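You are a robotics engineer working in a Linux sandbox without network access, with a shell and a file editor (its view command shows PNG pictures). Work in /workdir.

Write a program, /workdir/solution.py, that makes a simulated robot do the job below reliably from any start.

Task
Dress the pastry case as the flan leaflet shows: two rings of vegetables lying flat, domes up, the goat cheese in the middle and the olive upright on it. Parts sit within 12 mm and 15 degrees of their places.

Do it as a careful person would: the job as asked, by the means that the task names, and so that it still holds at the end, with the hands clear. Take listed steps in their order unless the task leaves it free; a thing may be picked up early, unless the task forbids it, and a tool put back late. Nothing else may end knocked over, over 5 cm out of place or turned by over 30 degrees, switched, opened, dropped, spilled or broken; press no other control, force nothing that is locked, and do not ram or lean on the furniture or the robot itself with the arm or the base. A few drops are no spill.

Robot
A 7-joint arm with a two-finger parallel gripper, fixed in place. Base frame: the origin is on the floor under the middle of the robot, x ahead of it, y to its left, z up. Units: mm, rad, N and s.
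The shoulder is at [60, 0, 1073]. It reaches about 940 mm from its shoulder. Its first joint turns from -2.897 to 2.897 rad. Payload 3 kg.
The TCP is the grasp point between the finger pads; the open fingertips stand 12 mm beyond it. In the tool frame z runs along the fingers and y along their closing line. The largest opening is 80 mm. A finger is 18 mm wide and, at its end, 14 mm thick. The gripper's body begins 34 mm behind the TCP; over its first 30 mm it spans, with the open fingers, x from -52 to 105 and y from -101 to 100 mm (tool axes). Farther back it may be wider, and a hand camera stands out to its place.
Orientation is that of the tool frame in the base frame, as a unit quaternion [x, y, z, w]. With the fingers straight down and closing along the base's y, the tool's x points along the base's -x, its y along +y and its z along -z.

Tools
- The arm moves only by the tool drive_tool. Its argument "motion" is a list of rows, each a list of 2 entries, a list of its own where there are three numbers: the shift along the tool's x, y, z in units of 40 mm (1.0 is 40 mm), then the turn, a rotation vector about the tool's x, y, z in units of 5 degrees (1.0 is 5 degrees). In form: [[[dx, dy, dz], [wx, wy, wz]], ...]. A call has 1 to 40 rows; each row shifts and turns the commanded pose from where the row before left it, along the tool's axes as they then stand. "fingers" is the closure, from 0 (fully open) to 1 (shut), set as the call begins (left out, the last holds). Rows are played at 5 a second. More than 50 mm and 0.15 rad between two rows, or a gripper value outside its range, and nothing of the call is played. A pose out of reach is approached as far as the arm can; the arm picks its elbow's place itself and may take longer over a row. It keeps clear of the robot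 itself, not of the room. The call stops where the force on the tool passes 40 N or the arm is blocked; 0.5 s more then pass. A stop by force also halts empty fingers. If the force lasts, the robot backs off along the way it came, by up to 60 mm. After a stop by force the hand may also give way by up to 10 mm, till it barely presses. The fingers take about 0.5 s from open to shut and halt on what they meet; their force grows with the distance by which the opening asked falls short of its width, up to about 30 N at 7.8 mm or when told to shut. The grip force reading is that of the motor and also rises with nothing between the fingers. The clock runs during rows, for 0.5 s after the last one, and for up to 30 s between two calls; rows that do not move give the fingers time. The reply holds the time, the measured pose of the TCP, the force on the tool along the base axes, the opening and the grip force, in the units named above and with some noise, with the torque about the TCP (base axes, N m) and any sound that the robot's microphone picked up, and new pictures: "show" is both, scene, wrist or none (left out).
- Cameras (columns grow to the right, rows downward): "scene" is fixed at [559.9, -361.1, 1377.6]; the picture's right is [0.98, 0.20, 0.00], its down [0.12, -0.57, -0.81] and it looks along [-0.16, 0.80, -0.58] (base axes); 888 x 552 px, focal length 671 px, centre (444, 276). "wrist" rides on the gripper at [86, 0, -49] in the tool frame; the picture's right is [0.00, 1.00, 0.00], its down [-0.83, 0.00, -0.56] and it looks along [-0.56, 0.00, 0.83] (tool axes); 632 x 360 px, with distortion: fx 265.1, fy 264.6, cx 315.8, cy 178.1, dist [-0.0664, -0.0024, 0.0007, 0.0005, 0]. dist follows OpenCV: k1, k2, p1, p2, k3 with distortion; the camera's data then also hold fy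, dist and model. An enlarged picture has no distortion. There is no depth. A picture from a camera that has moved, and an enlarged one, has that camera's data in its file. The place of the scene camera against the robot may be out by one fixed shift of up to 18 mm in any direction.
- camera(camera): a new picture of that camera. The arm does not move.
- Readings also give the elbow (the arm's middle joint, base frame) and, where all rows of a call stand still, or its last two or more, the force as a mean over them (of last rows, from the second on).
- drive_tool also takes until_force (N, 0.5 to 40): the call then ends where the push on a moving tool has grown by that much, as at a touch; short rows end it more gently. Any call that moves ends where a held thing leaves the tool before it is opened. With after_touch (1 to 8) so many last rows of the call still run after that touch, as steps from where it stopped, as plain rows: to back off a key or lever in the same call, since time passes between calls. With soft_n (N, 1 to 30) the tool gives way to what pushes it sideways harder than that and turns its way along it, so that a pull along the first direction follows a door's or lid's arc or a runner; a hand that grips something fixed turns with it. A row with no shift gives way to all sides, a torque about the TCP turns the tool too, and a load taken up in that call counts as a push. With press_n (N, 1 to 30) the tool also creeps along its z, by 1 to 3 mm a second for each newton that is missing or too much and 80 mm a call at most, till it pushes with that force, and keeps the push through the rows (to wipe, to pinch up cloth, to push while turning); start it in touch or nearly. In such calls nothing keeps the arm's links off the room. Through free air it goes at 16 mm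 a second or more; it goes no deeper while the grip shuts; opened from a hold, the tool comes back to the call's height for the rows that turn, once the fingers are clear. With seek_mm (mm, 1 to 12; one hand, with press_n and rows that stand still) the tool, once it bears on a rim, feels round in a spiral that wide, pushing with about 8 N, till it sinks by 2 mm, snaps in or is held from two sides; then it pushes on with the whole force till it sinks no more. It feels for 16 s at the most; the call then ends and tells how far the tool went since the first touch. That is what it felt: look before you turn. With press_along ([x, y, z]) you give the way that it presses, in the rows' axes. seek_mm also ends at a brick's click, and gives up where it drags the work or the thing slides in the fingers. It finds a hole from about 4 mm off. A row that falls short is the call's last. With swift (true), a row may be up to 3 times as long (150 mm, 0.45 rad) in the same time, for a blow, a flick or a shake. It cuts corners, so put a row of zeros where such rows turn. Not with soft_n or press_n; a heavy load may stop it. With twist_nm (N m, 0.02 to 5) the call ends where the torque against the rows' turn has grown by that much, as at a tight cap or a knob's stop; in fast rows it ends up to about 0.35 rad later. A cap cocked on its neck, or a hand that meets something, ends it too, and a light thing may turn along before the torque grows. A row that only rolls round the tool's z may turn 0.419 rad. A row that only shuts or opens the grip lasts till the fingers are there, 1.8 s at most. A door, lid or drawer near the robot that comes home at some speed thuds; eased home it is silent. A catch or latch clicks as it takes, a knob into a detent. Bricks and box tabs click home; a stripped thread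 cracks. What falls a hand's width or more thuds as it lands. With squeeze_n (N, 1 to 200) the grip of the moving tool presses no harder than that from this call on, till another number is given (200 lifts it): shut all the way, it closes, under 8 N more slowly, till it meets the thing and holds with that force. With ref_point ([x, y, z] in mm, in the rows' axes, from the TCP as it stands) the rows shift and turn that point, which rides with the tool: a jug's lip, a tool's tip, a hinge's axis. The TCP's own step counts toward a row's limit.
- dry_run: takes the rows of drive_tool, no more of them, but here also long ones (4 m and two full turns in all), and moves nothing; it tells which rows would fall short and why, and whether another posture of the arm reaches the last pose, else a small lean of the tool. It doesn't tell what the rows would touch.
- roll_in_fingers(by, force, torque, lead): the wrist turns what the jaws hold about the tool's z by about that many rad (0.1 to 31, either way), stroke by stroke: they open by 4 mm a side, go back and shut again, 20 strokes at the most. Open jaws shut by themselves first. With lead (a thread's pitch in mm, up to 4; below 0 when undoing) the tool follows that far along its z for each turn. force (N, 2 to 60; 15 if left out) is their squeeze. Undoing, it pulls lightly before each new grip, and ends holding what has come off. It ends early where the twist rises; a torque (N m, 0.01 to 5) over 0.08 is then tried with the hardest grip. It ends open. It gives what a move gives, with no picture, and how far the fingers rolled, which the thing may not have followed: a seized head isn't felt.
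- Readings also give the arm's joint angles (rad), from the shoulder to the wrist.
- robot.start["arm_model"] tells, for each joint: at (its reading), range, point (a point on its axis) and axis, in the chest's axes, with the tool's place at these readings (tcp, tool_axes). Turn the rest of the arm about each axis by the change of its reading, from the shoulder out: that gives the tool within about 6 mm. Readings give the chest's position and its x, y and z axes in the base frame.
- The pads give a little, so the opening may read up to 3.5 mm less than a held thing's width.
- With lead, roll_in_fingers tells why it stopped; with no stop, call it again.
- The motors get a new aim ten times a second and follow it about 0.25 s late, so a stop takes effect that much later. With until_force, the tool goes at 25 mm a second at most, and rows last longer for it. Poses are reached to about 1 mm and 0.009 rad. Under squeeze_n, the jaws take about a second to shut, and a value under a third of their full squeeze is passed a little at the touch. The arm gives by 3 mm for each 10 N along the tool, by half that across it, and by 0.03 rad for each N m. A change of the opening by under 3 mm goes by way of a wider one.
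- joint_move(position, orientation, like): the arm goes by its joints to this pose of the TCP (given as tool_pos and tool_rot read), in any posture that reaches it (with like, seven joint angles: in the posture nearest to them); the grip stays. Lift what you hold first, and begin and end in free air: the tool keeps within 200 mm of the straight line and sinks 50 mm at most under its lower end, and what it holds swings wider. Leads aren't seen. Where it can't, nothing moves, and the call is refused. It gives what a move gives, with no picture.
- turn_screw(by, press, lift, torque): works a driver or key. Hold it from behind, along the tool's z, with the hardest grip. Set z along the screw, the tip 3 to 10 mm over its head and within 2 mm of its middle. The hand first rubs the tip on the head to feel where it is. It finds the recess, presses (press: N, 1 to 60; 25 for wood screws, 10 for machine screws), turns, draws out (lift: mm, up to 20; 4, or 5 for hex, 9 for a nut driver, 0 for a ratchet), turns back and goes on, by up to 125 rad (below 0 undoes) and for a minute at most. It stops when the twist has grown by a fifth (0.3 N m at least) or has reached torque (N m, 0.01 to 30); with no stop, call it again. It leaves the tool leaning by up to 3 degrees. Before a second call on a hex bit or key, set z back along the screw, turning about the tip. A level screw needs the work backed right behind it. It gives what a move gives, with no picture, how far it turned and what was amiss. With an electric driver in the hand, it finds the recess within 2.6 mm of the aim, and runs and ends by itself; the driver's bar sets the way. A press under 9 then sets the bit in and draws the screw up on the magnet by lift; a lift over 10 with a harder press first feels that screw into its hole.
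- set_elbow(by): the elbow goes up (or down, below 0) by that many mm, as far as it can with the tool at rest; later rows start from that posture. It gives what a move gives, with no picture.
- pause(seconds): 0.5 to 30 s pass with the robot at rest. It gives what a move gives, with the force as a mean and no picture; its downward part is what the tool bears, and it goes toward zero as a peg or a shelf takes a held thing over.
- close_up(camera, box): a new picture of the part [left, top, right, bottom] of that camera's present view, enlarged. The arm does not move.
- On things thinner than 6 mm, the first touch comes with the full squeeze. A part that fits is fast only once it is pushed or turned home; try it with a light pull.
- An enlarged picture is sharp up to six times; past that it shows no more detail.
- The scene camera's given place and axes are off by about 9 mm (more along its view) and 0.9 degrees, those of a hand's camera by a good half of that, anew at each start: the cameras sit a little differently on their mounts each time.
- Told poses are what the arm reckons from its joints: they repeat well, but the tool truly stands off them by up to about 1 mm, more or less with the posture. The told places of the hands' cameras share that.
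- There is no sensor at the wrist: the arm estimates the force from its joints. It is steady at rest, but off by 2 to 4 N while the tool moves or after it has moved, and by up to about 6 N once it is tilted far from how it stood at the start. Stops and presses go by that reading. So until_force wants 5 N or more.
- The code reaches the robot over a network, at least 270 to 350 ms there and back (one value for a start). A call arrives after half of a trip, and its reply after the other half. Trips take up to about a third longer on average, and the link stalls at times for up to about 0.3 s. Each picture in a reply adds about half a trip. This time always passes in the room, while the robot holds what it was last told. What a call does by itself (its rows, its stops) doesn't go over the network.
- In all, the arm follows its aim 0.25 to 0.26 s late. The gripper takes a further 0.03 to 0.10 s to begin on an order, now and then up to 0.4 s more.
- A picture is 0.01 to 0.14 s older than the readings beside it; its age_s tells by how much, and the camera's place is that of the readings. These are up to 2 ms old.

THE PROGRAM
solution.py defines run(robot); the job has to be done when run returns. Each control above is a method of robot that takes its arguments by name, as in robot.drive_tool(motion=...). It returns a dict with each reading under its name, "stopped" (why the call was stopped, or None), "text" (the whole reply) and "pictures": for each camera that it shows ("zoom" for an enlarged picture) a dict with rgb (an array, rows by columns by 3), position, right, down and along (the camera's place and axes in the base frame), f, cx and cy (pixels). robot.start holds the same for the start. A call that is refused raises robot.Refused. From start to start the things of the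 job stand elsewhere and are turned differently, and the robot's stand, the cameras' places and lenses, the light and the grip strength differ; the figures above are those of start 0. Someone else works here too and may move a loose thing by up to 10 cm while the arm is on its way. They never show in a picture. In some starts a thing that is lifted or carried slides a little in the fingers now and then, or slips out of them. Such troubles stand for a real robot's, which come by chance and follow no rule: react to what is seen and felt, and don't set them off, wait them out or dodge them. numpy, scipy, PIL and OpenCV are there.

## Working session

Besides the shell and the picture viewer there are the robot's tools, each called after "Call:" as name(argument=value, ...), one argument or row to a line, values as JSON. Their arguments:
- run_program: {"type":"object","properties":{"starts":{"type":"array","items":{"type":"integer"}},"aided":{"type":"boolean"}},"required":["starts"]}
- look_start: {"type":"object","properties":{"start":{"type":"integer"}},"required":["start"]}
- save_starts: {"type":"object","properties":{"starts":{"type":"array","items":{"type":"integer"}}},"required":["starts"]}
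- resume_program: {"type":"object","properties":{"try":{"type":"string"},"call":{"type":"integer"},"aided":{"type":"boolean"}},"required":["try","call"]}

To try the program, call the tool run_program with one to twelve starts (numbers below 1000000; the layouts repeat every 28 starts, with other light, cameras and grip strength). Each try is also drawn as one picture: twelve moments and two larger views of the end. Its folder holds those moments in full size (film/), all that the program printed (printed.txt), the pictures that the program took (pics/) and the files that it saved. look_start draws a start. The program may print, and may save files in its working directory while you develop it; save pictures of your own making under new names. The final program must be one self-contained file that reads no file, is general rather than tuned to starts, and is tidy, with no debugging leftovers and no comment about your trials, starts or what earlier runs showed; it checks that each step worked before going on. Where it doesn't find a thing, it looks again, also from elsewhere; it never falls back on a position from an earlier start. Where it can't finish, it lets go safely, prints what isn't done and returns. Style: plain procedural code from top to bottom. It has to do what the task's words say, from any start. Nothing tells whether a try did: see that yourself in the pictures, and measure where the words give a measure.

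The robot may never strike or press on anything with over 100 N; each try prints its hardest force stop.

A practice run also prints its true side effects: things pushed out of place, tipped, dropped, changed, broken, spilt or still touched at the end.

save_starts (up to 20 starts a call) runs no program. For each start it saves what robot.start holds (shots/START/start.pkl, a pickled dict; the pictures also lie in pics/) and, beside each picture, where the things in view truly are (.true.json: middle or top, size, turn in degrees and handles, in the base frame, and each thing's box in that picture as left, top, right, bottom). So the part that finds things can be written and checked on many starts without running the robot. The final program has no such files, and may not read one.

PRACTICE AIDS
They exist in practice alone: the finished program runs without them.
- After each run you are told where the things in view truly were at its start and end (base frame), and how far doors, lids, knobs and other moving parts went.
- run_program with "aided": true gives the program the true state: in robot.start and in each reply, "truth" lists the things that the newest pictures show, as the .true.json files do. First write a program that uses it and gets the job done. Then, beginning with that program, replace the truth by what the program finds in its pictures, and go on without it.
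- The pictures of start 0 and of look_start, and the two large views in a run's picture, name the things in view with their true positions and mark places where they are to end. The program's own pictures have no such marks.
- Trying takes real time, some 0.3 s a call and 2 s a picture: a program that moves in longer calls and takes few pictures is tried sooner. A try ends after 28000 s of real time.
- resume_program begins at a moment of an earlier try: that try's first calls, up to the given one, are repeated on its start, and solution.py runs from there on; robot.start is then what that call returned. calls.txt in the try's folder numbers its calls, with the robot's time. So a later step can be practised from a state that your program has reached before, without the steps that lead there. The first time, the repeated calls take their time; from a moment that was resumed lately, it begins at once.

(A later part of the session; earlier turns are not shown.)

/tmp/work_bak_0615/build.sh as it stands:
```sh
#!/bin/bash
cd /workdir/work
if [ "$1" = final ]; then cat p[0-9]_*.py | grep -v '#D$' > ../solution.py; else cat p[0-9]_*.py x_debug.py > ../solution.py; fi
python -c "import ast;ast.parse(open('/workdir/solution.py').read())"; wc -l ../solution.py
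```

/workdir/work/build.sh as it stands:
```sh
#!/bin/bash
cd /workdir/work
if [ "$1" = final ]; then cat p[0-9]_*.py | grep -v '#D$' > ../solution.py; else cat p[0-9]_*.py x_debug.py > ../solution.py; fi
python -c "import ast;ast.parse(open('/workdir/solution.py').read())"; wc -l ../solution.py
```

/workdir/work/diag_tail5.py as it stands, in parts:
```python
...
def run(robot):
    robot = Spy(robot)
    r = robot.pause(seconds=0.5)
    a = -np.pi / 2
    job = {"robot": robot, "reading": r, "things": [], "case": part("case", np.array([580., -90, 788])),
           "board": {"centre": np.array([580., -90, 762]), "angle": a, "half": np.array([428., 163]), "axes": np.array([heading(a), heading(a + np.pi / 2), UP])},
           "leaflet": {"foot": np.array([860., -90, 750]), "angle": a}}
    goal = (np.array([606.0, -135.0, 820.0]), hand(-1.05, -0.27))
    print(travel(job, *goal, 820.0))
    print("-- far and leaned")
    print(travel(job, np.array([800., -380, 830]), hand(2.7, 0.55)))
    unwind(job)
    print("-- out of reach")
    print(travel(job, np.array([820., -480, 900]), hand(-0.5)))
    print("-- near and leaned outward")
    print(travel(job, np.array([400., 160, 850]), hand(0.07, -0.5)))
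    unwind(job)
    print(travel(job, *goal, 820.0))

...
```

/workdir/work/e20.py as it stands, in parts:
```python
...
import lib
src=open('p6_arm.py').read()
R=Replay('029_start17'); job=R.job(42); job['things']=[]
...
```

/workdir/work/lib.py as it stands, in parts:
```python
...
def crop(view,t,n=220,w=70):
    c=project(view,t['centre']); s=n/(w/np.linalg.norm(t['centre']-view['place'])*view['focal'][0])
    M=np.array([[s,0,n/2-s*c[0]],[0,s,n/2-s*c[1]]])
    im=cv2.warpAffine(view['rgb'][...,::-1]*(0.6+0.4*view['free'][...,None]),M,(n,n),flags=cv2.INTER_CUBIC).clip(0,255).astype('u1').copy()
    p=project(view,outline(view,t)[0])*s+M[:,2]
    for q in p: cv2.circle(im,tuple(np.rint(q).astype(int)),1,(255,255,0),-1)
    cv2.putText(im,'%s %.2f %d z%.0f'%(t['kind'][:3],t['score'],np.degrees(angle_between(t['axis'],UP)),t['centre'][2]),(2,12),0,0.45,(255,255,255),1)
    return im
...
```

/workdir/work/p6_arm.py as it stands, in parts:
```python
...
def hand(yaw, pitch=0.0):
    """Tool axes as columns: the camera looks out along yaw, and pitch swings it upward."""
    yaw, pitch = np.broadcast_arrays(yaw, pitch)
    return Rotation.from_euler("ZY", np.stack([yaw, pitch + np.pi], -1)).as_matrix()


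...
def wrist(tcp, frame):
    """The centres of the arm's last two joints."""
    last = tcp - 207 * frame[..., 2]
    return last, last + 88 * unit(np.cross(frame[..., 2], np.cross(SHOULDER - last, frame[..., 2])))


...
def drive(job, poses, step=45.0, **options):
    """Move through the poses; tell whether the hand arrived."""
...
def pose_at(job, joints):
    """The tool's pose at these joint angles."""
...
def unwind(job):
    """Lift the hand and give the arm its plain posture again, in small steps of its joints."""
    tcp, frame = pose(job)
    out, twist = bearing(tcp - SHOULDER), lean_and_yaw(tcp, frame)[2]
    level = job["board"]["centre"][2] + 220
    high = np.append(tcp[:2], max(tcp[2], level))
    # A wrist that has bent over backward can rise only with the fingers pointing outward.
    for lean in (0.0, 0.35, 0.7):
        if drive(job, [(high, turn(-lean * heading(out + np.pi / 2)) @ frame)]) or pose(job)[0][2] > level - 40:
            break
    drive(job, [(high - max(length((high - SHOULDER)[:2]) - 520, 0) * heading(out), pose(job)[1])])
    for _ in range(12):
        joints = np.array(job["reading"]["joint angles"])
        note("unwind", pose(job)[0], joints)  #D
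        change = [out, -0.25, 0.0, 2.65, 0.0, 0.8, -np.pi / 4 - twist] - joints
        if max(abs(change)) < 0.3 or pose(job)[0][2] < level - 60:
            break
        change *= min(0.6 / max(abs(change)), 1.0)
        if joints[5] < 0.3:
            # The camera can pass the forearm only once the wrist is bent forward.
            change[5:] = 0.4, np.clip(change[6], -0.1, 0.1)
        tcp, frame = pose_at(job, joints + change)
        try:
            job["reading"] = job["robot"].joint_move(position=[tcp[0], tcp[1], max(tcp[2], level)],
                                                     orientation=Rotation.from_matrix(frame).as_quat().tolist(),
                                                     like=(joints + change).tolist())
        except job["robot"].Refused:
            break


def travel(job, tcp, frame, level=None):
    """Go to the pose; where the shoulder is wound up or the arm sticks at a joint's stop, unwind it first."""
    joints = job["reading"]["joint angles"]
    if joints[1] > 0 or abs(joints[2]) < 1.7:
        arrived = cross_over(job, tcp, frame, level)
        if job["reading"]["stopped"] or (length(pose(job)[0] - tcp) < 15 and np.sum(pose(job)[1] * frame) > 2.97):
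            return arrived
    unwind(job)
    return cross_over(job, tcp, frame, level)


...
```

```bash
cd /workdir/work; python3 - <<'E'
s=open('p6_arm.py').read()
old=s[s.index('        tcp, frame = pose_at(job, joints + change)'):s.index('def travel(job')]
new='''        tcp, frame = pose_at(job, joints + change)
        tcp[2] = max(tcp[2], level)
        try:
            job["reading"] = job["robot"].joint_move(position=tcp.tolist(), like=(joints + change).tolist(),
                                                     orientation=Rotation.from_matrix(frame).as_quat().tolist())
        except job["robot"].Refused:
            drive(job, [(tcp, frame)])


'''
open('p6_arm.py','w').write(s.replace(old,new))
E
./build.sh final; cp ../solution.py /tmp/cand.py
python3 - <<'E'
s=open('diag_tail5.py').read()
a=s.index('    print("-- far and leaned")'); b=s.index('MODEL = ')
s=s[:a]+'''    print("-- near, other side")
    print(travel(job, np.array([400., -300, 830]), hand(1.9, -0.5)))
    unwind(job)
    print(travel(job, *goal, 820.0))

'''+s[b:]
open('diag_tail6.py','w').write(s)
E
sed '/^def run(robot):/,$d' /tmp/cand.py > ../solution.py; cat diag_tail6.py >> ../solution.py
```

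```text
1607 ../solution.py
```

Call:
resume_program(
  try="030_start26",
  call=329,
)

```text
start 26: the program ran to its end; ended at 752 s after 30 calls; force stops 0; side effects: sun mushroom is still touched; picture: runs/038_start26/film.png
truly, at the start (base frame, mm): pastry case middle [580.0, -90.0, 775.0], turned -90.0 degrees; tomato half middle [484.0, 92.0, 772.0], turned -84.0 degrees; courgette round middle [464.0, 198.0, 770.0], turned 48.0 degrees; aubergine round middle [433.0, -312.0, 770.0], turned -175.0 degrees; tomato half middle [545.0, 109.0, 772.0], turned -6.0 degrees; courgette round middle [618.0, 116.0, 770.0], turned 106.0 degrees; aubergine round middle [774.0, -220.0, 758.0], turned -150.0 degrees; tomato half middle [770.0, -70.0, 760.0], turned -86.0 degrees; courgette round middle [778.0, 84.0, 758.0], turned 3.0 degrees; aubergine round middle [757.0, -305.0, 766.0], turned 157.0 degrees; tomato half middle [770.0, 14.0, 760.0], turned -13.0 degrees; courgette round middle [697.0, 106.0, 770.0], turned 69.0 degrees; aubergine round middle [563.0, -404.0, 770.0], turned -5.0 degrees; onion round middle [538.0, -519.0, 770.0], turned -76.0 degrees; mushroom cap middle [401.0, 160.0, 765.0], turned 95.0 degrees; onion round middle [622.0, -475.0, 770.0], turned 120.0 degrees
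truly, at the end (base frame, mm): pastry case middle [580.0, -90.0, 775.0], turned -90.0 degrees; tomato half middle [484.0, -90.0, 781.0], turned -147.0 degrees; aubergine round middle [502.0, -42.0, 779.0], turned 112.0 degrees; courgette round middle [661.0, -41.0, 779.0], turned -176.0 degrees; aubergine round middle [658.0, -138.0, 779.0], turned -163.0 degrees; tomato half middle [580.0, -185.0, 781.0], turned -26.0 degrees; courgette round middle [498.0, -139.0, 779.0], turned -84.0 degrees; aubergine round middle [625.0, -11.0, 779.0], turned -101.0 degrees; tomato half middle [676.0, -89.0, 781.0], turned -13.0 degrees; courgette round middle [627.0, -173.0, 779.0], turned 4.0 degrees; aubergine round middle [537.0, -169.0, 779.0], turned -13.0 degrees; onion round middle [554.0, -133.0, 779.0], turned 12.0 degrees; mushroom cap middle [607.0, -138.0, 813.0], turned 31.0 degrees; onion round middle [554.0, -46.0, 779.0], turned 85.0 degrees; mushroom cap middle [543.0, 275.0, 771.0], turned -5.0 degrees; onion round middle [632.0, -90.0, 779.0], turned -96.0 degrees
, -0.58, 2.09]  short
drive [444.  90. 982.] [-1.08, -0.5, 0.95, 2.72, -1.76, -0.57, 2.08]  
drive [445.  89. 982.] [-1.08, -0.5, 0.96, 2.72, -1.75, -0.57, 2.08]  
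refused joint_move it found no way there; nothing moved [-0.63 -0.41  0.63  2.69 -1.15 -0.17  1.98] [ 536.   90. 1061.]
drive [454.  89. 988.] [-1.09, -0.52, 0.97, 2.72, -1.69, -0.57, 2.07]  short
refused joint_move it found no way there; nothing moved [-0.62 -0.43  0.62  2.69 -1.09 -0.17  1.97] [ 541.   90. 1073.]
drive [463.  88. 995.] [-1.1, -0.54, 0.97, 2.72, -1.63, -0.57, 2.08]  short
refused joint_move it found no way there; nothing moved [-0.62 -0.43  0.62  2.69 -1.04 -0.17  1.98] [ 544.   88. 1080.]
drive [ 472.   87. 1002.] [-1.1, -0.56, 0.97, 2.73, -1.56, -0.57, 2.05]  short
refused joint_move it found no way there; nothing moved [-0.62 -0.44  0.61  2.7  -0.99 -0.17  1.95] [ 546.   85. 1086.]
drive [ 473.   87. 1003.] [-1.07, -0.53, 0.94, 2.73, -1.57, -0.54, 2.07]  short
refused joint_move it found no way there; nothing moved [-0.6  -0.43  0.6   2.7  -1.   -0.14  1.97] [ 546.   81. 1080.]
drive [ 476.   86. 1005.] [-1.0, -0.5, 0.88, 2.73, -1.57, -0.49, 2.07]  short
refused joint_move it found no way there; nothing moved [-0.56 -0.41  0.56  2.7  -1.   -0.09  1.97] [ 545.   76. 1070.]
drive [ 480.   86. 1007.] [-0.91, -0.45, 0.8, 2.73, -1.56, -0.43, 2.05]  short
refused joint_move it found no way there; nothing moved [-0.49 -0.38  0.51  2.7  -0.98 -0.03  1.95] [ 543.   69. 1058.]
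drive [ 485.   84. 1010.] [-0.72, -0.39, 0.64, 2.73, -1.56, -0.31, 2.07]  short
refused joint_move it found no way there; nothing moved [-0.38 -0.34  0.4   2.7  -0.99  0.09  1.97] [ 538.   56. 1038.]
drive [ 538.   56. 1038.] [-0.23, -0.32, 0.25, 2.68, -1.09, 0.13, 2.03]  
joint [ 510.   20. 1000.] [-0.1, -0.29, 0.2, 2.67, -0.67, 0.52, 1.92]  
joint [489.  41. 983.] [0.06, -0.27, 0.09, 2.66, -0.41, 0.64, 1.33]  
joint [463.  71. 982.] [0.18, -0.29, 0.02, 2.64, -0.14, 0.79, 0.72]  
joint [448.  91. 982.] [0.26, -0.3, -0.03, 2.63, -0.01, 0.86, 0.43]  
drive [ 605. -135.  819.] [0.05, 0.45, -0.28, 2.28, -0.32, 0.26, 1.16]  
True
-- near, other side
drive [ 400. -300.  830.] [-1.31, 0.43, 0.52, 2.22, 0.0, 1.0, -2.68]  
True
drive [ 399. -299.  982.] [-1.35, 0.11, 0.56, 2.16, 0.16, 1.35, -2.75]  
drive [ 399. -300.  982.] [-1.35, 0.11, 0.56, 2.16, 0.16, 1.35, -2.75]  
joint [ 359. -266.  982.] [-0.72, -0.27, -0.01, 2.6, 0.0, 0.89, -2.62]  
drive [ 606. -136.  820.] [-0.18, 0.44, -0.08, 2.26, -0.56, 0.3, 1.33]  
True
```

```bash
cd /workdir/work; python3 - <<'E'
s=open('p6_arm.py').read()
s=s.replace('''            # The camera can pass the forearm only once the wrist is bent forward.
            change[5:] = 0.4, np.clip(change[6], -0.1, 0.1)
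''','''            # The camera clears the forearm only with the wrist bent forward; till then the last joint just leaves its stop.
            change[5:] = 0.4, np.clip(joints[6], -3.2, 1.6) - joints[6]
'''.replace("The camera clears the forearm only with the wrist bent forward; till then the last joint just leaves its stop.","Till the wrist is bent forward, the last joint only leaves its stop, lest the hand meet the forearm."))
s=s.replace("    for _ in range(12):\n        joints = np.array","    for _ in range(20):\n        joints = np.array")
open('p6_arm.py','w').write(s)
E
./build.sh final; cp ../solution.py /tmp/cand.py; awk 'length>120' /tmp/cand.py
sed '/^def run(robot):/,$d' /tmp/cand.py > ../solution.py; cat diag_tail6.py >> ../solution.py
```

```text
1607 ../solution.py
```

Call:
resume_program(
  try="030_start26",
  call=329,
)

```text
start 26: the program ran to its end; ended at 744 s after 19 calls; force stops 0; side effects: sun mushroom is still touched; picture: runs/039_start26/film.png
truly, at the start (base frame, mm): pastry case middle [580.0, -90.0, 775.0], turned -90.0 degrees; tomato half middle [484.0, 92.0, 772.0], turned -84.0 degrees; courgette round middle [464.0, 198.0, 770.0], turned 48.0 degrees; aubergine round middle [433.0, -312.0, 770.0], turned -175.0 degrees; tomato half middle [545.0, 109.0, 772.0], turned -6.0 degrees; courgette round middle [618.0, 116.0, 770.0], turned 106.0 degrees; aubergine round middle [774.0, -220.0, 758.0], turned -150.0 degrees; tomato half middle [770.0, -70.0, 760.0], turned -86.0 degrees; courgette round middle [778.0, 84.0, 758.0], turned 3.0 degrees; aubergine round middle [757.0, -305.0, 766.0], turned 157.0 degrees; tomato half middle [770.0, 14.0, 760.0], turned -13.0 degrees; courgette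 round middle [697.0, 106.0, 770.0], turned 69.0 degrees; aubergine round middle [563.0, -404.0, 770.0], turned -5.0 degrees; onion round middle [538.0, -519.0, 770.0], turned -76.0 degrees; mushroom cap middle [401.0, 160.0, 765.0], turned 95.0 degrees; onion round middle [622.0, -475.0, 770.0], turned 120.0 degrees
truly, at the end (base frame, mm): pastry case middle [580.0, -90.0, 775.0], turned -90.0 degrees; tomato half middle [484.0, -90.0, 781.0], turned -147.0 degrees; aubergine round middle [502.0, -42.0, 779.0], turned 112.0 degrees; courgette round middle [661.0, -41.0, 779.0], turned -176.0 degrees; aubergine round middle [658.0, -138.0, 779.0], turned -163.0 degrees; tomato half middle [580.0, -185.0, 781.0], turned -26.0 degrees; courgette round middle [498.0, -139.0, 779.0], turned -84.0 degrees; aubergine round middle [625.0, -11.0, 779.0], turned -101.0 degrees; tomato half middle [676.0, -89.0, 781.0], turned -13.0 degrees; courgette round middle [627.0, -173.0, 779.0], turned 4.0 degrees; aubergine round middle [537.0, -169.0, 779.0], turned -13.0 degrees; onion round middle [554.0, -133.0, 779.0], turned 12.0 degrees; mushroom cap middle [607.0, -136.0, 813.0], turned 31.0 degrees; onion round middle [554.0, -46.0, 779.0], turned 85.0 degrees; mushroom cap middle [543.0, 275.0, 771.0], turned -5.0 degrees; onion round middle [632.0, -90.0, 779.0], turned -96.0 degrees
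pause [445.  90. 816.] [-2.02, -0.63, 2.01, 2.53, -1.67, -0.58, 2.09]  
drive [445.  89. 825.] [-1.99, -0.6, 1.98, 2.54, -1.68, -0.58, 2.09]  short
drive [444.  90. 982.] [-1.08, -0.5, 0.95, 2.72, -1.76, -0.57, 2.08]  
drive [445.  89. 982.] [-1.08, -0.5, 0.96, 2.72, -1.75, -0.57, 2.08]  
refused joint_move it found no way there; nothing moved [-0.63 -0.41  0.63  2.69 -1.15 -0.17  1.6 ] [ 536.   90. 1061.]
drive [ 514.   89. 1039.] [-1.19, -0.68, 1.05, 2.61, -1.53, -0.56, 2.09]  short
refused joint_move it found no way there; nothing moved [-0.68 -0.52  0.67  2.63 -0.98 -0.16  1.6 ] [ 565.   91. 1140.]
drive [ 520.   89. 1051.] [-1.0, -0.54, 0.9, 2.61, -1.59, -0.4, 2.09]  short
refused joint_move it found no way there; nothing moved [-0.56 -0.44  0.58  2.62 -1.02  0.    1.6 ] [ 565.   73. 1108.]
drive [ 565.   72. 1108.] [-0.36, -0.38, 0.39, 2.58, -1.26, 0.08, 1.78]  
joint [ 540.   36. 1050.] [-0.14, -0.33, 0.26, 2.62, -0.68, 0.47, 1.58]  
joint [ 499.   54. 1001.] [0.06, -0.29, 0.11, 2.64, -0.33, 0.63, 0.98]  
joint [447.  91. 982.] [0.25, -0.29, -0.02, 2.63, -0.01, 0.87, 0.43]  
drive [ 606. -135.  820.] [0.04, 0.45, -0.27, 2.28, -0.32, 0.27, 1.16]  
True
-- near, other side
drive [ 401. -300.  828.] [-1.35, 0.45, 0.56, 2.22, -0.02, 1.0, -2.68]  
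True
drive [ 400. -300.  982.] [-1.4, 0.11, 0.61, 2.15, 0.15, 1.35, -2.76]  
drive [ 401. -300.  982.] [-1.4, 0.12, 0.61, 2.15, 0.15, 1.35, -2.76]  
joint [ 362. -270.  982.] [-0.77, -0.24, 0.04, 2.57, 0.01, 0.93, -2.62]  
drive [ 606. -134.  820.] [-0.18, 0.44, -0.08, 2.26, -0.57, 0.29, 1.33]  
True
```

```bash
cd /workdir/work; cp /tmp/cand.py ../solution.py; cp /tmp/cand.py /tmp/solution_0740.py; python3 -m pyflakes ../solution.py 2>&1 | head; grep -n "note(\|#D\|MODEL = " ../solution.py; tail -15 ../solution.py; ls ../runs | sed 's/.*start//' | sort -n | uniq | tr '\n' ' '
```

```text
python3.13: No module named pyflakes
def run(robot):
    job = {"robot": robot, "reading": robot.start, "mount": np.zeros(6), "gains": np.ones(3),
           "things": [], "failed": []}
    if not get_bearings(job):
        print("Not done: the case, the board or the leaflet could not be made out; nothing was touched.")
        return
    empty = dress(job)
    centre = job["case"]["centre"]
    travel(job, centre - 180 * heading(facing(job)) + 260 * UP, hand(facing(job)))
    if empty:
        print("Not done: no part sits properly at the place of:", ", ".join(places(job)[i][0] for i in empty))
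    else:
        print("The flan is dressed.")
0 1 2 3 4 5 6 7 8 9 10 11 12 13 14 15 16 17 18 19 20 21 22 23 24 25 26 27 36 37 39 40 41 42 44 45 47 50 52 56 59 62 63 68 73 84 88 90 91 93 94 101 112 113 114 115 116 117 118 119 141 142 143 145 146 147 148 149 150 151 152 153 168 169 170 171 172 173 174 175 176 177 178 181 198 200 209 229 230 233 261 285 310 312 
```

Call:
run_program(
  starts=[54,82,43,46,48,49,51,53,55,57,58,60],
)

```text
start 54: the program ran to its end; ended at 905 s after 433 calls; force stops 0; side effects: none; picture: runs/040_start54/film.png
truly, at the start (base frame, mm): pastry case middle [580.0, -90.0, 775.0], turned -90.0 degrees; tomato half middle [484.0, 92.0, 772.0], turned -84.0 degrees; courgette round middle [464.0, 198.0, 770.0], turned 48.0 degrees; aubergine round middle [433.0, -312.0, 770.0], turned -175.0 degrees; tomato half middle [545.0, 109.0, 772.0], turned -6.0 degrees; courgette round middle [618.0, 116.0, 770.0], turned 106.0 degrees; aubergine round middle [774.0, -220.0, 758.0], turned -150.0 degrees; tomato half middle [770.0, -70.0, 760.0], turned -86.0 degrees; courgette round middle [778.0, 84.0, 758.0], turned 3.0 degrees; aubergine round middle [757.0, -305.0, 766.0], turned 157.0 degrees; tomato half middle [770.0, 14.0, 760.0], turned -13.0 degrees; courgette round middle [697.0, 106.0, 770.0], turned 69.0 degrees; aubergine round middle [563.0, -404.0, 770.0], turned -5.0 degrees; onion round middle [538.0, -519.0, 770.0], turned -76.0 degrees; mushroom cap middle [401.0, 160.0, 765.0], turned 95.0 degrees; onion round middle [622.0, -475.0, 770.0], turned 120.0 degrees
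truly, at the end (base frame, mm): pastry case middle [580.0, -90.0, 775.0], turned -90.0 degrees; tomato half middle [484.0, -90.0, 781.0], turned -130.0 degrees; courgette round middle [533.0, -9.0, 779.0], turned 125.0 degrees; aubergine round middle [502.0, -42.0, 779.0], turned 112.0 degrees; tomato half middle [580.0, 7.0, 781.0], turned 39.0 degrees; courgette round middle [661.0, -40.0, 779.0], turned 34.0 degrees; aubergine round middle [656.0, -137.0, 779.0], turned -160.0 degrees; tomato half middle [580.0, -186.0, 781.0], turned -26.0 degrees; courgette round middle [499.0, -139.0, 779.0], turned -84.0 degrees; aubergine round middle [628.0, -12.0, 779.0], turned -100.0 degrees; tomato half middle [676.0, -90.0, 781.0], turned -13.0 degrees; courgette round middle [629.0, -172.0, 779.0], turned 137.0 degrees; aubergine round middle [532.0, -166.0, 779.0], turned -108.0 degrees; onion round middle [555.0, -132.0, 779.0], turned -44.0 degrees; mushroom cap middle [604.0, -133.0, 780.0], turned 61.0 degrees; onion round middle [554.0, -45.0, 779.0], turned 118.0 degrees
The flan is dressed.

start 82: the program ran to its end; ended at 961 s after 472 calls; force stops 0; side effects: none; picture: runs/040_start82/film.png
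truly, at the start (base frame, mm): pastry case middle [580.0, -90.0, 775.0], turned -90.0 degrees; tomato half middle [484.0, 92.0, 772.0], turned -84.0 degrees; courgette round middle [464.0, 198.0, 770.0], turned 48.0 degrees; aubergine round middle [433.0, -312.0, 770.0], turned -175.0 degrees; tomato half middle [545.0, 109.0, 772.0], turned -6.0 degrees; courgette round middle [618.0, 116.0, 770.0], turned 106.0 degrees; aubergine round middle [774.0, -220.0, 758.0], turned -150.0 degrees; tomato half middle [770.0, -70.0, 760.0], turned -85.0 degrees; courgette round middle [778.0, 84.0, 758.0], turned 3.0 degrees; aubergine round middle [757.0, -305.0, 766.0], turned 157.0 degrees; tomato half middle [770.0, 14.0, 760.0], turned -13.0 degrees; courgette round middle [697.0, 106.0, 770.0], turned 69.0 degrees; aubergine round middle [563.0, -404.0, 770.0], turned -5.0 degrees; onion round middle [538.0, -519.0, 770.0], turned -76.0 degrees; mushroom cap middle [401.0, 160.0, 765.0], turned 95.0 degrees; onion round middle [622.0, -475.0, 770.0], turned 120.0 degrees
truly, at the end (base frame, mm): pastry case middle [580.0, -90.0, 775.0], turned -90.0 degrees; tomato half middle [485.0, -88.0, 781.0], turned -129.0 degrees; courgette round middle [532.0, -7.0, 779.0], turned 129.0 degrees; aubergine round middle [500.0, -44.0, 779.0], turned 43.0 degrees; tomato half middle [579.0, 8.0, 781.0], turned 40.0 degrees; courgette round middle [662.0, -39.0, 779.0], turned -177.0 degrees; aubergine round middle [628.0, -13.0, 779.0], turned 146.0 degrees; tomato half middle [580.0, -184.0, 781.0], turned -26.0 degrees; courgette round middle [499.0, -137.0, 779.0], turned -85.0 degrees; aubergine round middle [659.0, -134.0, 779.0], turned 122.0 degrees; tomato half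 middle [676.0, -88.0, 781.0], turned -13.0 degrees; courgette round middle [627.0, -169.0, 779.0], turned 4.0 degrees; aubergine round middle [532.0, -167.0, 779.0], turned -19.0 degrees; onion round middle [553.0, -131.0, 779.0], turned -19.0 degrees; mushroom cap middle [605.0, -132.0, 780.0], turned 41.0 degrees; onion round middle [554.0, -43.0, 779.0], turned 110.0 degrees
The flan is dressed.

start 43: the program ran to its end; ended at 886 s after 428 calls; force stops 0; side effects: none; picture: runs/040_start43/film.png
truly, at the start (base frame, mm): pastry case middle [368.0, 523.0, 775.0], turned -45.0 degrees; tomato half middle [133.0, 540.0, 772.0], turned 91.0 degrees; courgette round middle [82.0, 644.0, 770.0], turned 93.0 degrees; aubergine round middle [658.0, 169.0, 758.0], turned -7.0 degrees; tomato half middle [226.0, 682.0, 772.0], turned 119.0 degrees; courgette round middle [143.0, 703.0, 770.0], turned -82.0 degrees; aubergine round middle [535.0, 629.0, 758.0], turned 177.0 degrees; tomato half middle [294.0, 740.0, 772.0], turned -4.0 degrees; courgette round middle [194.0, 756.0, 770.0], turned -22.0 degrees; aubergine round middle [463.0, 357.0, 770.0], turned -10.0 degrees; tomato half middle [356.0, 790.0, 767.0], turned 10.0 degrees; courgette round middle [242.0, 797.0, 770.0], turned 136.0 degrees; aubergine round middle [515.0, 423.0, 770.0], turned 59.0 degrees; onion round middle [296.0, 342.0, 765.0], turned -43.0 degrees; mushroom cap middle [29.0, 610.0, 766.0], turned 139.0 degrees; onion round middle [463.0, 210.0, 770.0], turned -14.0 degrees
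truly, at the end (base frame, mm): pastry case middle [368.0, 523.0, 775.0], turned -45.0 degrees; tomato half middle [300.0, 592.0, 781.0], turned 137.0 degrees; courgette round middle [345.0, 433.0, 779.0], turned 21.0 degrees; aubergine round middle [393.0, 436.0, 779.0], turned 12.0 degrees; tomato half middle [435.0, 456.0, 781.0], turned 179.0 degrees; courgette round middle [276.0, 548.0, 779.0], turned -4.0 degrees; aubergine round middle [454.0, 548.0, 779.0], turned 177.0 degrees; tomato half middle [436.0, 592.0, 781.0], turned -49.0 degrees; courgette round middle [391.0, 616.0, 779.0], turned 56.0 degrees; aubergine round middle [282.0, 498.0, 779.0], turned 35.0 degrees; tomato half middle [301.0, 456.0, 781.0], turned -160.0 degrees; courgette round middle [460.0, 501.0, 779.0], turned 64.0 degrees; aubergine round middle [348.0, 611.0, 779.0], turned 99.0 degrees; onion round middle [405.0, 560.0, 779.0], turned -68.0 degrees; mushroom cap middle [418.0, 510.0, 780.0], turned 109.0 degrees; onion round middle [317.0, 537.0, 779.0], turned -24.0 degrees
The flan is dressed.

start 46: the program ran to its end; ended at 897 s after 418 calls; force stops 0; side effects: none; picture: runs/040_start46/film.png
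truly, at the start (base frame, mm): pastry case middle [544.0, 346.0, 775.0], turned -45.0 degrees; tomato half middle [550.0, 614.0, 760.0], turned -100.0 degrees; courgette round middle [259.0, 468.0, 770.0], turned 93.0 degrees; aubergine round middle [579.0, 67.0, 767.0], turned 59.0 degrees; tomato half middle [357.0, 439.0, 772.0], turned -40.0 degrees; courgette round middle [484.0, 573.0, 770.0], turned -103.0 degrees; aubergine round middle [873.0, 315.0, 758.0], turned 55.0 degrees; tomato half middle [423.0, 512.0, 772.0], turned 155.0 degrees; courgette round middle [370.0, 579.0, 770.0], turned -22.0 degrees; aubergine round middle [872.0, 88.0, 770.0], turned -94.0 degrees; tomato half middle [648.0, 504.0, 760.0], turned -85.0 degrees; courgette round middle [604.0, 574.0, 758.0], turned -33.0 degrees; aubergine round middle [764.0, 88.0, 770.0], turned 85.0 degrees; onion round middle [732.0, 28.0, 770.0], turned 174.0 degrees; mushroom cap middle [209.0, 524.0, 771.0], turned -117.0 degrees; onion round middle [682.0, 148.0, 770.0], turned 68.0 degrees
truly, at the end (base frame, mm): pastry case middle [544.0, 346.0, 775.0], turned -45.0 degrees; tomato half middle [612.0, 414.0, 781.0], turned -100.0 degrees; courgette round middle [453.0, 370.0, 779.0], turned 171.0 degrees; aubergine round middle [521.0, 433.0, 779.0], turned 160.0 degrees; tomato half middle [477.0, 279.0, 781.0], turned -115.0 degrees; courgette round middle [568.0, 438.0, 779.0], turned -25.0 degrees; aubergine round middle [632.0, 372.0, 779.0], turned 9.0 degrees; tomato half middle [476.0, 416.0, 781.0], turned 125.0 degrees; courgette round middle [522.0, 256.0, 779.0], turned -94.0 degrees; aubergine round middle [565.0, 258.0, 779.0], turned -121.0 degrees; tomato half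 middle [613.0, 279.0, 781.0], turned -17.0 degrees; courgette round middle [638.0, 323.0, 779.0], turned -76.0 degrees; aubergine round middle [455.0, 326.0, 779.0], turned 5.0 degrees; onion round middle [496.0, 360.0, 779.0], turned -124.0 degrees; mushroom cap middle [507.0, 309.0, 780.0], turned -155.0 degrees; onion round middle [582.0, 382.0, 779.0], turned 125.0 degrees
The flan is dressed.

start 48: the program ran to its end; ended at 935 s after 455 calls; force stops 0; side effects: none; picture: runs/040_start48/film.png
truly, at the start (base frame, mm): pastry case middle [474.0, 417.0, 775.0], turned -45.0 degrees; tomato half middle [231.0, 471.0, 772.0], turned -123.0 degrees; courgette round middle [188.0, 538.0, 770.0], turned 93.0 degrees; aubergine round middle [672.0, 155.0, 770.0], turned 174.0 degrees; tomato half middle [308.0, 533.0, 772.0], turned 39.0 degrees; courgette round middle [250.0, 597.0, 770.0], turned -82.0 degrees; aubergine round middle [624.0, 516.0, 766.0], turned -50.0 degrees; tomato half middle [547.0, 612.0, 760.0], turned 178.0 degrees; courgette round middle [460.0, 680.0, 766.0], turned -40.0 degrees; aubergine round middle [701.0, 67.0, 770.0], turned -141.0 degrees; tomato half middle [373.0, 563.0, 772.0], turned -121.0 degrees; courgette round middle [348.0, 691.0, 770.0], turned 136.0 degrees; aubergine round middle [706.0, 453.0, 758.0], turned -88.0 degrees; onion round middle [812.0, 275.0, 770.0], turned 14.0 degrees; mushroom cap middle [92.0, 547.0, 766.0], turned 45.0 degrees; onion round middle [806.0, 150.0, 770.0], turned 179.0 degrees
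truly, at the end (base frame, mm): pastry case middle [474.0, 417.0, 775.0], turned -45.0 degrees; tomato half middle [404.0, 349.0, 781.0], turned -170.0 degrees; courgette round middle [452.0, 326.0, 779.0], turned 171.0 degrees; aubergine round middle [387.0, 393.0, 779.0], turned -170.0 degrees; tomato half middle [407.0, 485.0, 781.0], turned 85.0 degrees; courgette round middle [380.0, 444.0, 779.0], turned 176.0 degrees; aubergine round middle [559.0, 443.0, 779.0], turned -110.0 degrees; tomato half middle [542.0, 350.0, 781.0], turned -117.0 degrees; courgette round middle [567.0, 396.0, 779.0], turned -74.0 degrees; aubergine round middle [495.0, 329.0, 779.0], turned 134.0 degrees; tomato half middle [542.0, 486.0, 781.0], turned -164.0 degrees; courgette round middle [497.0, 511.0, 779.0], turned 56.0 degrees; aubergine round middle [449.0, 505.0, 779.0], turned -73.0 degrees; onion round middle [423.0, 432.0, 779.0], turned -20.0 degrees; mushroom cap middle [436.0, 381.0, 780.0], turned 34.0 degrees; onion round middle [487.0, 370.0, 779.0], turned -120.0 degrees
The flan is dressed.

start 49: the program ran to its end; ended at 975 s after 468 calls; force stops 0; side effects: none; picture: runs/040_start49/film.png
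truly, at the start (base frame, mm): pastry case middle [297.0, 453.0, 775.0], turned -45.0 degrees; tomato half middle [294.0, 717.0, 766.0], turned 70.0 degrees; courgette round middle [11.0, 574.0, 770.0], turned 93.0 degrees; aubergine round middle [599.0, 252.0, 770.0], turned 51.0 degrees; tomato half middle [123.0, 532.0, 772.0], turned 103.0 degrees; courgette round middle [73.0, 632.0, 770.0], turned -82.0 degrees; aubergine round middle [637.0, 366.0, 765.0], turned -45.0 degrees; tomato half middle [176.0, 618.0, 772.0], turned 155.0 degrees; courgette round middle [123.0, 685.0, 770.0], turned -22.0 degrees; aubergine round middle [467.0, 194.0, 770.0], turned 117.0 degrees; tomato half middle [449.0, 565.0, 760.0], turned 122.0 degrees; courgette round middle [225.0, 680.0, 770.0], turned 93.0 degrees; aubergine round middle [550.0, 470.0, 758.0], turned 1.0 degrees; onion round middle [550.0, 165.0, 770.0], turned 122.0 degrees; mushroom cap middle [-38.0, 630.0, 771.0], turned -117.0 degrees; onion round middle [436.0, 112.0, 770.0], turned -125.0 degrees
truly, at the end (base frame, mm): pastry case middle [297.0, 453.0, 775.0], turned -45.0 degrees; tomato half middle [368.0, 521.0, 781.0], turned 57.0 degrees; courgette round middle [276.0, 357.0, 779.0], turned 16.0 degrees; aubergine round middle [210.0, 432.0, 779.0], turned -157.0 degrees; tomato half middle [231.0, 518.0, 781.0], turned 66.0 degrees; courgette round middle [205.0, 476.0, 779.0], turned -1.0 degrees; aubergine round middle [321.0, 365.0, 779.0], turned 78.0 degrees; tomato half middle [231.0, 385.0, 781.0], turned -131.0 degrees; courgette round middle [323.0, 545.0, 779.0], turned -92.0 degrees; aubergine round middle [272.0, 537.0, 779.0], turned 120.0 degrees; tomato half middle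 [366.0, 383.0, 781.0], turned -173.0 degrees; courgette round middle [393.0, 429.0, 779.0], turned 83.0 degrees; aubergine round middle [386.0, 474.0, 779.0], turned -12.0 degrees; onion round middle [312.0, 402.0, 779.0], turned 121.0 degrees; mushroom cap middle [263.0, 411.0, 780.0], turned -70.0 degrees; onion round middle [250.0, 465.0, 779.0], turned -69.0 degrees
The flan is dressed.

start 51: the program ran to its end; ended at 910 s after 452 calls; force stops 0; side effects: none; picture: runs/040_start51/film.png
truly, at the start (base frame, mm): pastry case middle [438.0, 453.0, 775.0], turned -45.0 degrees; tomato half middle [220.0, 519.0, 772.0], turned 141.0 degrees; courgette round middle [175.0, 468.0, 766.0], turned -76.0 degrees; aubergine round middle [703.0, 233.0, 770.0], turned 145.0 degrees; tomato half middle [273.0, 568.0, 772.0], turned 39.0 degrees; courgette round middle [214.0, 632.0, 770.0], turned -82.0 degrees; aubergine round middle [625.0, 136.0, 770.0], turned 151.0 degrees; tomato half middle [445.0, 709.0, 766.0], turned -159.0 degrees; courgette round middle [264.0, 685.0, 770.0], turned -22.0 degrees; aubergine round middle [732.0, 129.0, 768.0], turned -64.0 degrees; tomato half middle [335.0, 641.0, 772.0], turned 112.0 degrees; courgette round middle [313.0, 727.0, 770.0], turned 136.0 degrees; aubergine round middle [597.0, 564.0, 758.0], turned -121.0 degrees; onion round middle [597.0, 361.0, 770.0], turned 127.0 degrees; mushroom cap middle [103.0, 630.0, 771.0], turned -117.0 degrees; onion round middle [447.0, 192.0, 765.0], turned -134.0 degrees
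truly, at the end (base frame, mm): pastry case middle [438.0, 453.0, 775.0], turned -45.0 degrees; tomato half middle [370.0, 384.0, 781.0], turned 74.0 degrees; courgette round middle [530.0, 427.0, 779.0], turned -115.0 degrees; aubergine round middle [417.0, 540.0, 779.0], turned -26.0 degrees; tomato half middle [504.0, 385.0, 781.0], turned 105.0 degrees; courgette round middle [346.0, 475.0, 779.0], turned -4.0 degrees; aubergine round middle [351.0, 428.0, 779.0], turned -141.0 degrees; tomato half middle [505.0, 519.0, 781.0], turned -179.0 degrees; courgette round middle [415.0, 359.0, 779.0], turned -93.0 degrees; aubergine round middle [461.0, 366.0, 779.0], turned 140.0 degrees; tomato half middle [370.0, 519.0, 781.0], turned 70.0 degrees; courgette round middle [460.0, 544.0, 779.0], turned -146.0 degrees; aubergine round middle [523.0, 477.0, 779.0], turned -45.0 degrees; onion round middle [475.0, 487.0, 779.0], turned 139.0 degrees; mushroom cap middle [404.0, 414.0, 780.0], turned -33.0 degrees; onion round middle [389.0, 466.0, 779.0], turned -178.0 degrees
The flan is dressed.

start 53: the program ran to its end; ended at 949 s after 466 calls; force stops 0; side effects: none; picture: runs/040_start53/film.png
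truly, at the start (base frame, mm): pastry case middle [438.0, 453.0, 775.0], turned -45.0 degrees; tomato half middle [220.0, 519.0, 772.0], turned 141.0 degrees; courgette round middle [153.0, 574.0, 770.0], turned 93.0 degrees; aubergine round middle [540.0, 247.0, 770.0], turned 93.0 degrees; tomato half middle [273.0, 568.0, 772.0], turned 39.0 degrees; courgette round middle [214.0, 632.0, 770.0], turned -82.0 degrees; aubergine round middle [779.0, 272.0, 770.0], turned 156.0 degrees; tomato half middle [617.0, 535.0, 760.0], turned -94.0 degrees; courgette round middle [264.0, 685.0, 770.0], turned -22.0 degrees; aubergine round middle [680.0, 393.0, 770.0], turned 2.0 degrees; tomato half middle [466.0, 692.0, 760.0], turned -149.0 degrees; courgette round middle [325.0, 638.0, 770.0], turned 156.0 degrees; aubergine round middle [727.0, 239.0, 770.0], turned -139.0 degrees; onion round middle [659.0, 225.0, 770.0], turned -59.0 degrees; mushroom cap middle [103.0, 630.0, 771.0], turned -117.0 degrees; onion round middle [729.0, 112.0, 764.0], turned -106.0 degrees
truly, at the end (base frame, mm): pastry case middle [438.0, 451.0, 775.0], turned -45.0 degrees; tomato half middle [372.0, 382.0, 781.0], turned 62.0 degrees; courgette round middle [415.0, 358.0, 779.0], turned 20.0 degrees; aubergine round middle [415.0, 537.0, 779.0], turned 34.0 degrees; tomato half middle [371.0, 518.0, 781.0], turned -6.0 degrees; courgette round middle [345.0, 473.0, 779.0], turned -4.0 degrees; aubergine round middle [459.0, 361.0, 779.0], turned -126.0 degrees; tomato half middle [509.0, 383.0, 781.0], turned -28.0 degrees; courgette round middle [464.0, 544.0, 779.0], turned 51.0 degrees; aubergine round middle [527.0, 474.0, 779.0], turned -141.0 degrees; tomato half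 middle [507.0, 517.0, 781.0], turned -150.0 degrees; courgette round middle [531.0, 427.0, 779.0], turned 91.0 degrees; aubergine round middle [351.0, 431.0, 779.0], turned -160.0 degrees; onion round middle [475.0, 487.0, 779.0], turned 4.0 degrees; mushroom cap middle [404.0, 413.0, 780.0], turned 170.0 degrees; onion round middle [452.0, 400.0, 779.0], turned -129.0 degrees
The flan is dressed.

start 55: the program ran to its end; ended at 929 s after 450 calls; force stops 0; side effects: none; picture: runs/040_start55/film.png
truly, at the start (base frame, mm): pastry case middle [438.0, 382.0, 775.0], turned -45.0 degrees; tomato half middle [310.0, 547.0, 772.0], turned 75.0 degrees; courgette round middle [153.0, 503.0, 770.0], turned 93.0 degrees; aubergine round middle [672.0, 48.0, 770.0], turned -38.0 degrees; tomato half middle [237.0, 484.0, 772.0], turned 48.0 degrees; courgette round middle [214.0, 562.0, 770.0], turned -82.0 degrees; aubergine round middle [561.0, 107.0, 770.0], turned -99.0 degrees; tomato half middle [421.0, 661.0, 760.0], turned -99.0 degrees; courgette round middle [264.0, 615.0, 770.0], turned -22.0 degrees; aubergine round middle [653.0, 240.0, 770.0], turned -75.0 degrees; tomato half middle [378.0, 605.0, 772.0], turned -38.0 degrees; courgette round middle [313.0, 656.0, 770.0], turned 136.0 degrees; aubergine round middle [689.0, 169.0, 770.0], turned -136.0 degrees; onion round middle [812.0, 262.0, 765.0], turned -92.0 degrees; mushroom cap middle [168.0, 409.0, 768.0], turned 172.0 degrees; onion round middle [691.0, 336.0, 770.0], turned -114.0 degrees
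truly, at the end (base frame, mm): pastry case middle [438.0, 382.0, 775.0], turned -45.0 degrees; tomato half middle [510.0, 316.0, 781.0], turned 130.0 degrees; courgette round middle [415.0, 290.0, 779.0], turned 172.0 degrees; aubergine round middle [352.0, 357.0, 779.0], turned -7.0 degrees; tomato half middle [370.0, 450.0, 781.0], turned 101.0 degrees; courgette round middle [344.0, 407.0, 779.0], turned 176.0 degrees; aubergine round middle [414.0, 468.0, 779.0], turned -17.0 degrees; tomato half middle [371.0, 314.0, 781.0], turned -102.0 degrees; courgette round middle [460.0, 475.0, 779.0], turned 56.0 degrees; aubergine round middle [526.0, 402.0, 779.0], turned -102.0 degrees; tomato half middle [506.0, 450.0, 781.0], turned -88.0 degrees; courgette round middle [529.0, 360.0, 779.0], turned 79.0 degrees; aubergine round middle [458.0, 294.0, 779.0], turned 44.0 degrees; onion round middle [452.0, 335.0, 779.0], turned -48.0 degrees; mushroom cap middle [423.0, 430.0, 780.0], turned -167.0 degrees; onion round middle [475.0, 419.0, 779.0], turned -87.0 degrees
The flan is dressed.

start 57: the program ran to its end; ended at 929 s after 435 calls; force stops 0; side effects: none; picture: runs/040_start57/film.png
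truly, at the start (base frame, mm): pastry case middle [403.0, 488.0, 775.0], turned -45.0 degrees; tomato half middle [152.0, 487.0, 768.0], turned 114.0 degrees; courgette round middle [117.0, 609.0, 770.0], turned 93.0 degrees; aubergine round middle [531.0, 223.0, 770.0], turned -162.0 degrees; tomato half middle [183.0, 556.0, 772.0], turned 116.0 degrees; courgette round middle [179.0, 668.0, 770.0], turned -82.0 degrees; aubergine round middle [322.0, 320.0, 766.0], turned -156.0 degrees; tomato half middle [282.0, 654.0, 772.0], turned 155.0 degrees; courgette round middle [494.0, 660.0, 758.0], turned -21.0 degrees; aubergine round middle [588.0, 109.0, 770.0], turned 32.0 degrees; tomato half middle [550.0, 601.0, 766.0], turned 3.0 degrees; courgette round middle [441.0, 705.0, 765.0], turned -22.0 degrees; aubergine round middle [625.0, 380.0, 770.0], turned -63.0 degrees; onion round middle [721.0, 303.0, 770.0], turned 57.0 degrees; mushroom cap middle [51.0, 589.0, 766.0], turned -49.0 degrees; onion round middle [665.0, 497.0, 758.0], turned -23.0 degrees
truly, at the end (base frame, mm): pastry case middle [403.0, 488.0, 775.0], turned -45.0 degrees; tomato half middle [336.0, 418.0, 781.0], turned 116.0 degrees; courgette round middle [381.0, 395.0, 779.0], turned 164.0 degrees; aubergine round middle [315.0, 465.0, 779.0], turned -62.0 degrees; tomato half middle [334.0, 556.0, 781.0], turned 167.0 degrees; courgette round middle [311.0, 510.0, 779.0], turned 176.0 degrees; aubergine round middle [378.0, 574.0, 779.0], turned -51.0 degrees; tomato half middle [472.0, 556.0, 781.0], turned 80.0 degrees; courgette round middle [497.0, 465.0, 779.0], turned -63.0 degrees; aubergine round middle [428.0, 400.0, 779.0], turned 29.0 degrees; tomato half middle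 [472.0, 419.0, 781.0], turned -66.0 degrees; courgette round middle [427.0, 579.0, 779.0], turned -156.0 degrees; aubergine round middle [489.0, 512.0, 779.0], turned 5.0 degrees; onion round middle [417.0, 440.0, 779.0], turned 59.0 degrees; mushroom cap middle [370.0, 447.0, 780.0], turned -46.0 degrees; onion round middle [440.0, 522.0, 779.0], turned -31.0 degrees
The flan is dressed.

start 58: the program ran to its end; ended at 918 s after 446 calls; force stops 0; side effects: none; picture: runs/040_start58/film.png
truly, at the start (base frame, mm): pastry case middle [509.0, 382.0, 775.0], turned -45.0 degrees; tomato half middle [291.0, 448.0, 772.0], turned 141.0 degrees; courgette round middle [223.0, 503.0, 770.0], turned 93.0 degrees; aubergine round middle [766.0, 407.0, 758.0], turned 143.0 degrees; tomato half middle [555.0, 612.0, 760.0], turned -17.0 degrees; courgette round middle [239.0, 401.0, 765.0], turned 67.0 degrees; aubergine round middle [608.0, 180.0, 770.0], turned 123.0 degrees; tomato half middle [399.0, 559.0, 772.0], turned 86.0 degrees; courgette round middle [335.0, 615.0, 770.0], turned -22.0 degrees; aubergine round middle [827.0, 122.0, 770.0], turned 33.0 degrees; tomato half middle [449.0, 605.0, 772.0], turned -38.0 degrees; courgette round middle [384.0, 656.0, 770.0], turned 136.0 degrees; aubergine round middle [689.0, 472.0, 758.0], turned -131.0 degrees; onion round middle [684.0, 54.0, 770.0], turned -19.0 degrees; mushroom cap middle [290.0, 352.0, 766.0], turned -41.0 degrees; onion round middle [568.0, 73.0, 765.0], turned -141.0 degrees
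truly, at the end (base frame, mm): pastry case middle [509.0, 382.0, 775.0], turned -45.0 degrees; tomato half middle [441.0, 314.0, 781.0], turned 82.0 degrees; courgette round middle [416.0, 404.0, 779.0], turned -9.0 degrees; aubergine round middle [486.0, 468.0, 779.0], turned 97.0 degrees; tomato half middle [576.0, 314.0, 781.0], turned 43.0 degrees; courgette round middle [601.0, 357.0, 779.0], turned 30.0 degrees; aubergine round middle [422.0, 357.0, 779.0], turned 138.0 degrees; tomato half middle [440.0, 450.0, 781.0], turned 136.0 degrees; courgette round middle [485.0, 291.0, 779.0], turned 56.0 degrees; aubergine round middle [534.0, 294.0, 779.0], turned 69.0 degrees; tomato half middle [577.0, 450.0, 781.0], turned -83.0 degrees; courgette round middle [531.0, 471.0, 779.0], turned -146.0 degrees; aubergine round middle [597.0, 401.0, 779.0], turned 81.0 degrees; onion round middle [522.0, 334.0, 779.0], turned 39.0 degrees; mushroom cap middle [494.0, 428.0, 780.0], turned 12.0 degrees; onion round middle [458.0, 395.0, 779.0], turned -157.0 degrees
The flan is dressed.

start 60: the program ran to its end; ended at 1034 s after 490 calls; force stops 0; side effects: none; picture: runs/040_start60/film.png
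truly, at the start (base frame, mm): pastry case middle [509.0, 382.0, 775.0], turned -45.0 degrees; tomato half middle [264.0, 409.0, 772.0], turned 40.0 degrees; aubergine round middle [849.0, 118.0, 770.0], turned -14.0 degrees; tomato half middle [324.0, 484.0, 772.0], turned 140.0 degrees; courgette round middle [513.0, 642.0, 758.0], turned -38.0 degrees; aubergine round middle [790.0, 158.0, 770.0], turned -157.0 degrees; tomato half middle [406.0, 543.0, 772.0], turned -71.0 degrees; courgette round middle [335.0, 615.0, 770.0], turned -22.0 degrees; aubergine round middle [742.0, 90.0, 770.0], turned -87.0 degrees; tomato half middle [449.0, 605.0, 772.0], turned -38.0 degrees; courgette round middle [384.0, 656.0, 770.0], turned 136.0 degrees; aubergine round middle [779.0, 277.0, 770.0], turned 57.0 degrees; onion round middle [481.0, 163.0, 766.0], turned -38.0 degrees; onion round middle [639.0, 199.0, 770.0], turned -122.0 degrees; onion round middle [725.0, 340.0, 770.0], turned -36.0 degrees; mushroom cap middle [279.0, 662.0, 771.0], turned -63.0 degrees
truly, at the end (base frame, mm): pastry case middle [509.0, 382.0, 775.0], turned -45.0 degrees; tomato half middle [443.0, 315.0, 781.0], turned -13.0 degrees; courgette round middle [417.0, 404.0, 779.0], turned 171.0 degrees; aubergine round middle [534.0, 294.0, 779.0], turned 122.0 degrees; tomato half middle [442.0, 450.0, 781.0], turned -170.0 degrees; courgette round middle [604.0, 356.0, 779.0], turned -96.0 degrees; aubergine round middle [489.0, 471.0, 779.0], turned 123.0 degrees; tomato half middle [577.0, 313.0, 781.0], turned -6.0 degrees; courgette round middle [487.0, 290.0, 779.0], turned -94.0 degrees; aubergine round middle [422.0, 360.0, 779.0], turned -9.0 degrees; tomato half middle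 [579.0, 451.0, 781.0], turned -95.0 degrees; courgette round middle [533.0, 472.0, 779.0], turned -141.0 degrees; aubergine round middle [598.0, 406.0, 779.0], turned 34.0 degrees; onion round middle [460.0, 395.0, 779.0], turned -82.0 degrees; mushroom cap middle [472.0, 343.0, 780.0], turned -32.0 degrees; onion round middle [524.0, 335.0, 779.0], turned -48.0 degrees
The flan is dressed.
```

```bash
cd /workdir; ls runs/040_start54 runs/040_start54/film; ls runs/040_start54/pics | tail -6; python3 - <<'E'
import glob
from PIL import Image, ImageDraw
S=[54, 82, 43, 46, 48, 49, 51, 53, 55, 57, 58, 60]
M=Image.new('RGB',(4*470,3*360))
for i,s in enumerate(S):
    f=sorted(glob.glob(f'runs/040_start{s}/pics/*wrist.png'),key=lambda p:int(p.split('/')[-1].split('_')[0]))
    im=Image.open(f[-2]).convert('RGB').crop((81,0,551,360)); ImageDraw.Draw(im).text((5,5),str(s),fill=(255,0,0))
    M.paste(im,((i%4)*470,(i//4)*360))
M.save('work/end040.png')
E
```

```text
runs/040_start54:
calls.txt
film
film.png
pics
printed.txt
solution.py

runs/040_start54/film:
00_0s.png
01_29s.png
02_69s.png
03_126s.png
04_165s.png
05_213s.png
06_298s.png
07_371s.png
08_462s.png
09_574s.png
10_786s.png
11_905s.png
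476_wrist.json
476_wrist.png
478_wrist.json
478_wrist.png
480_wrist.json
480_wrist.png
```

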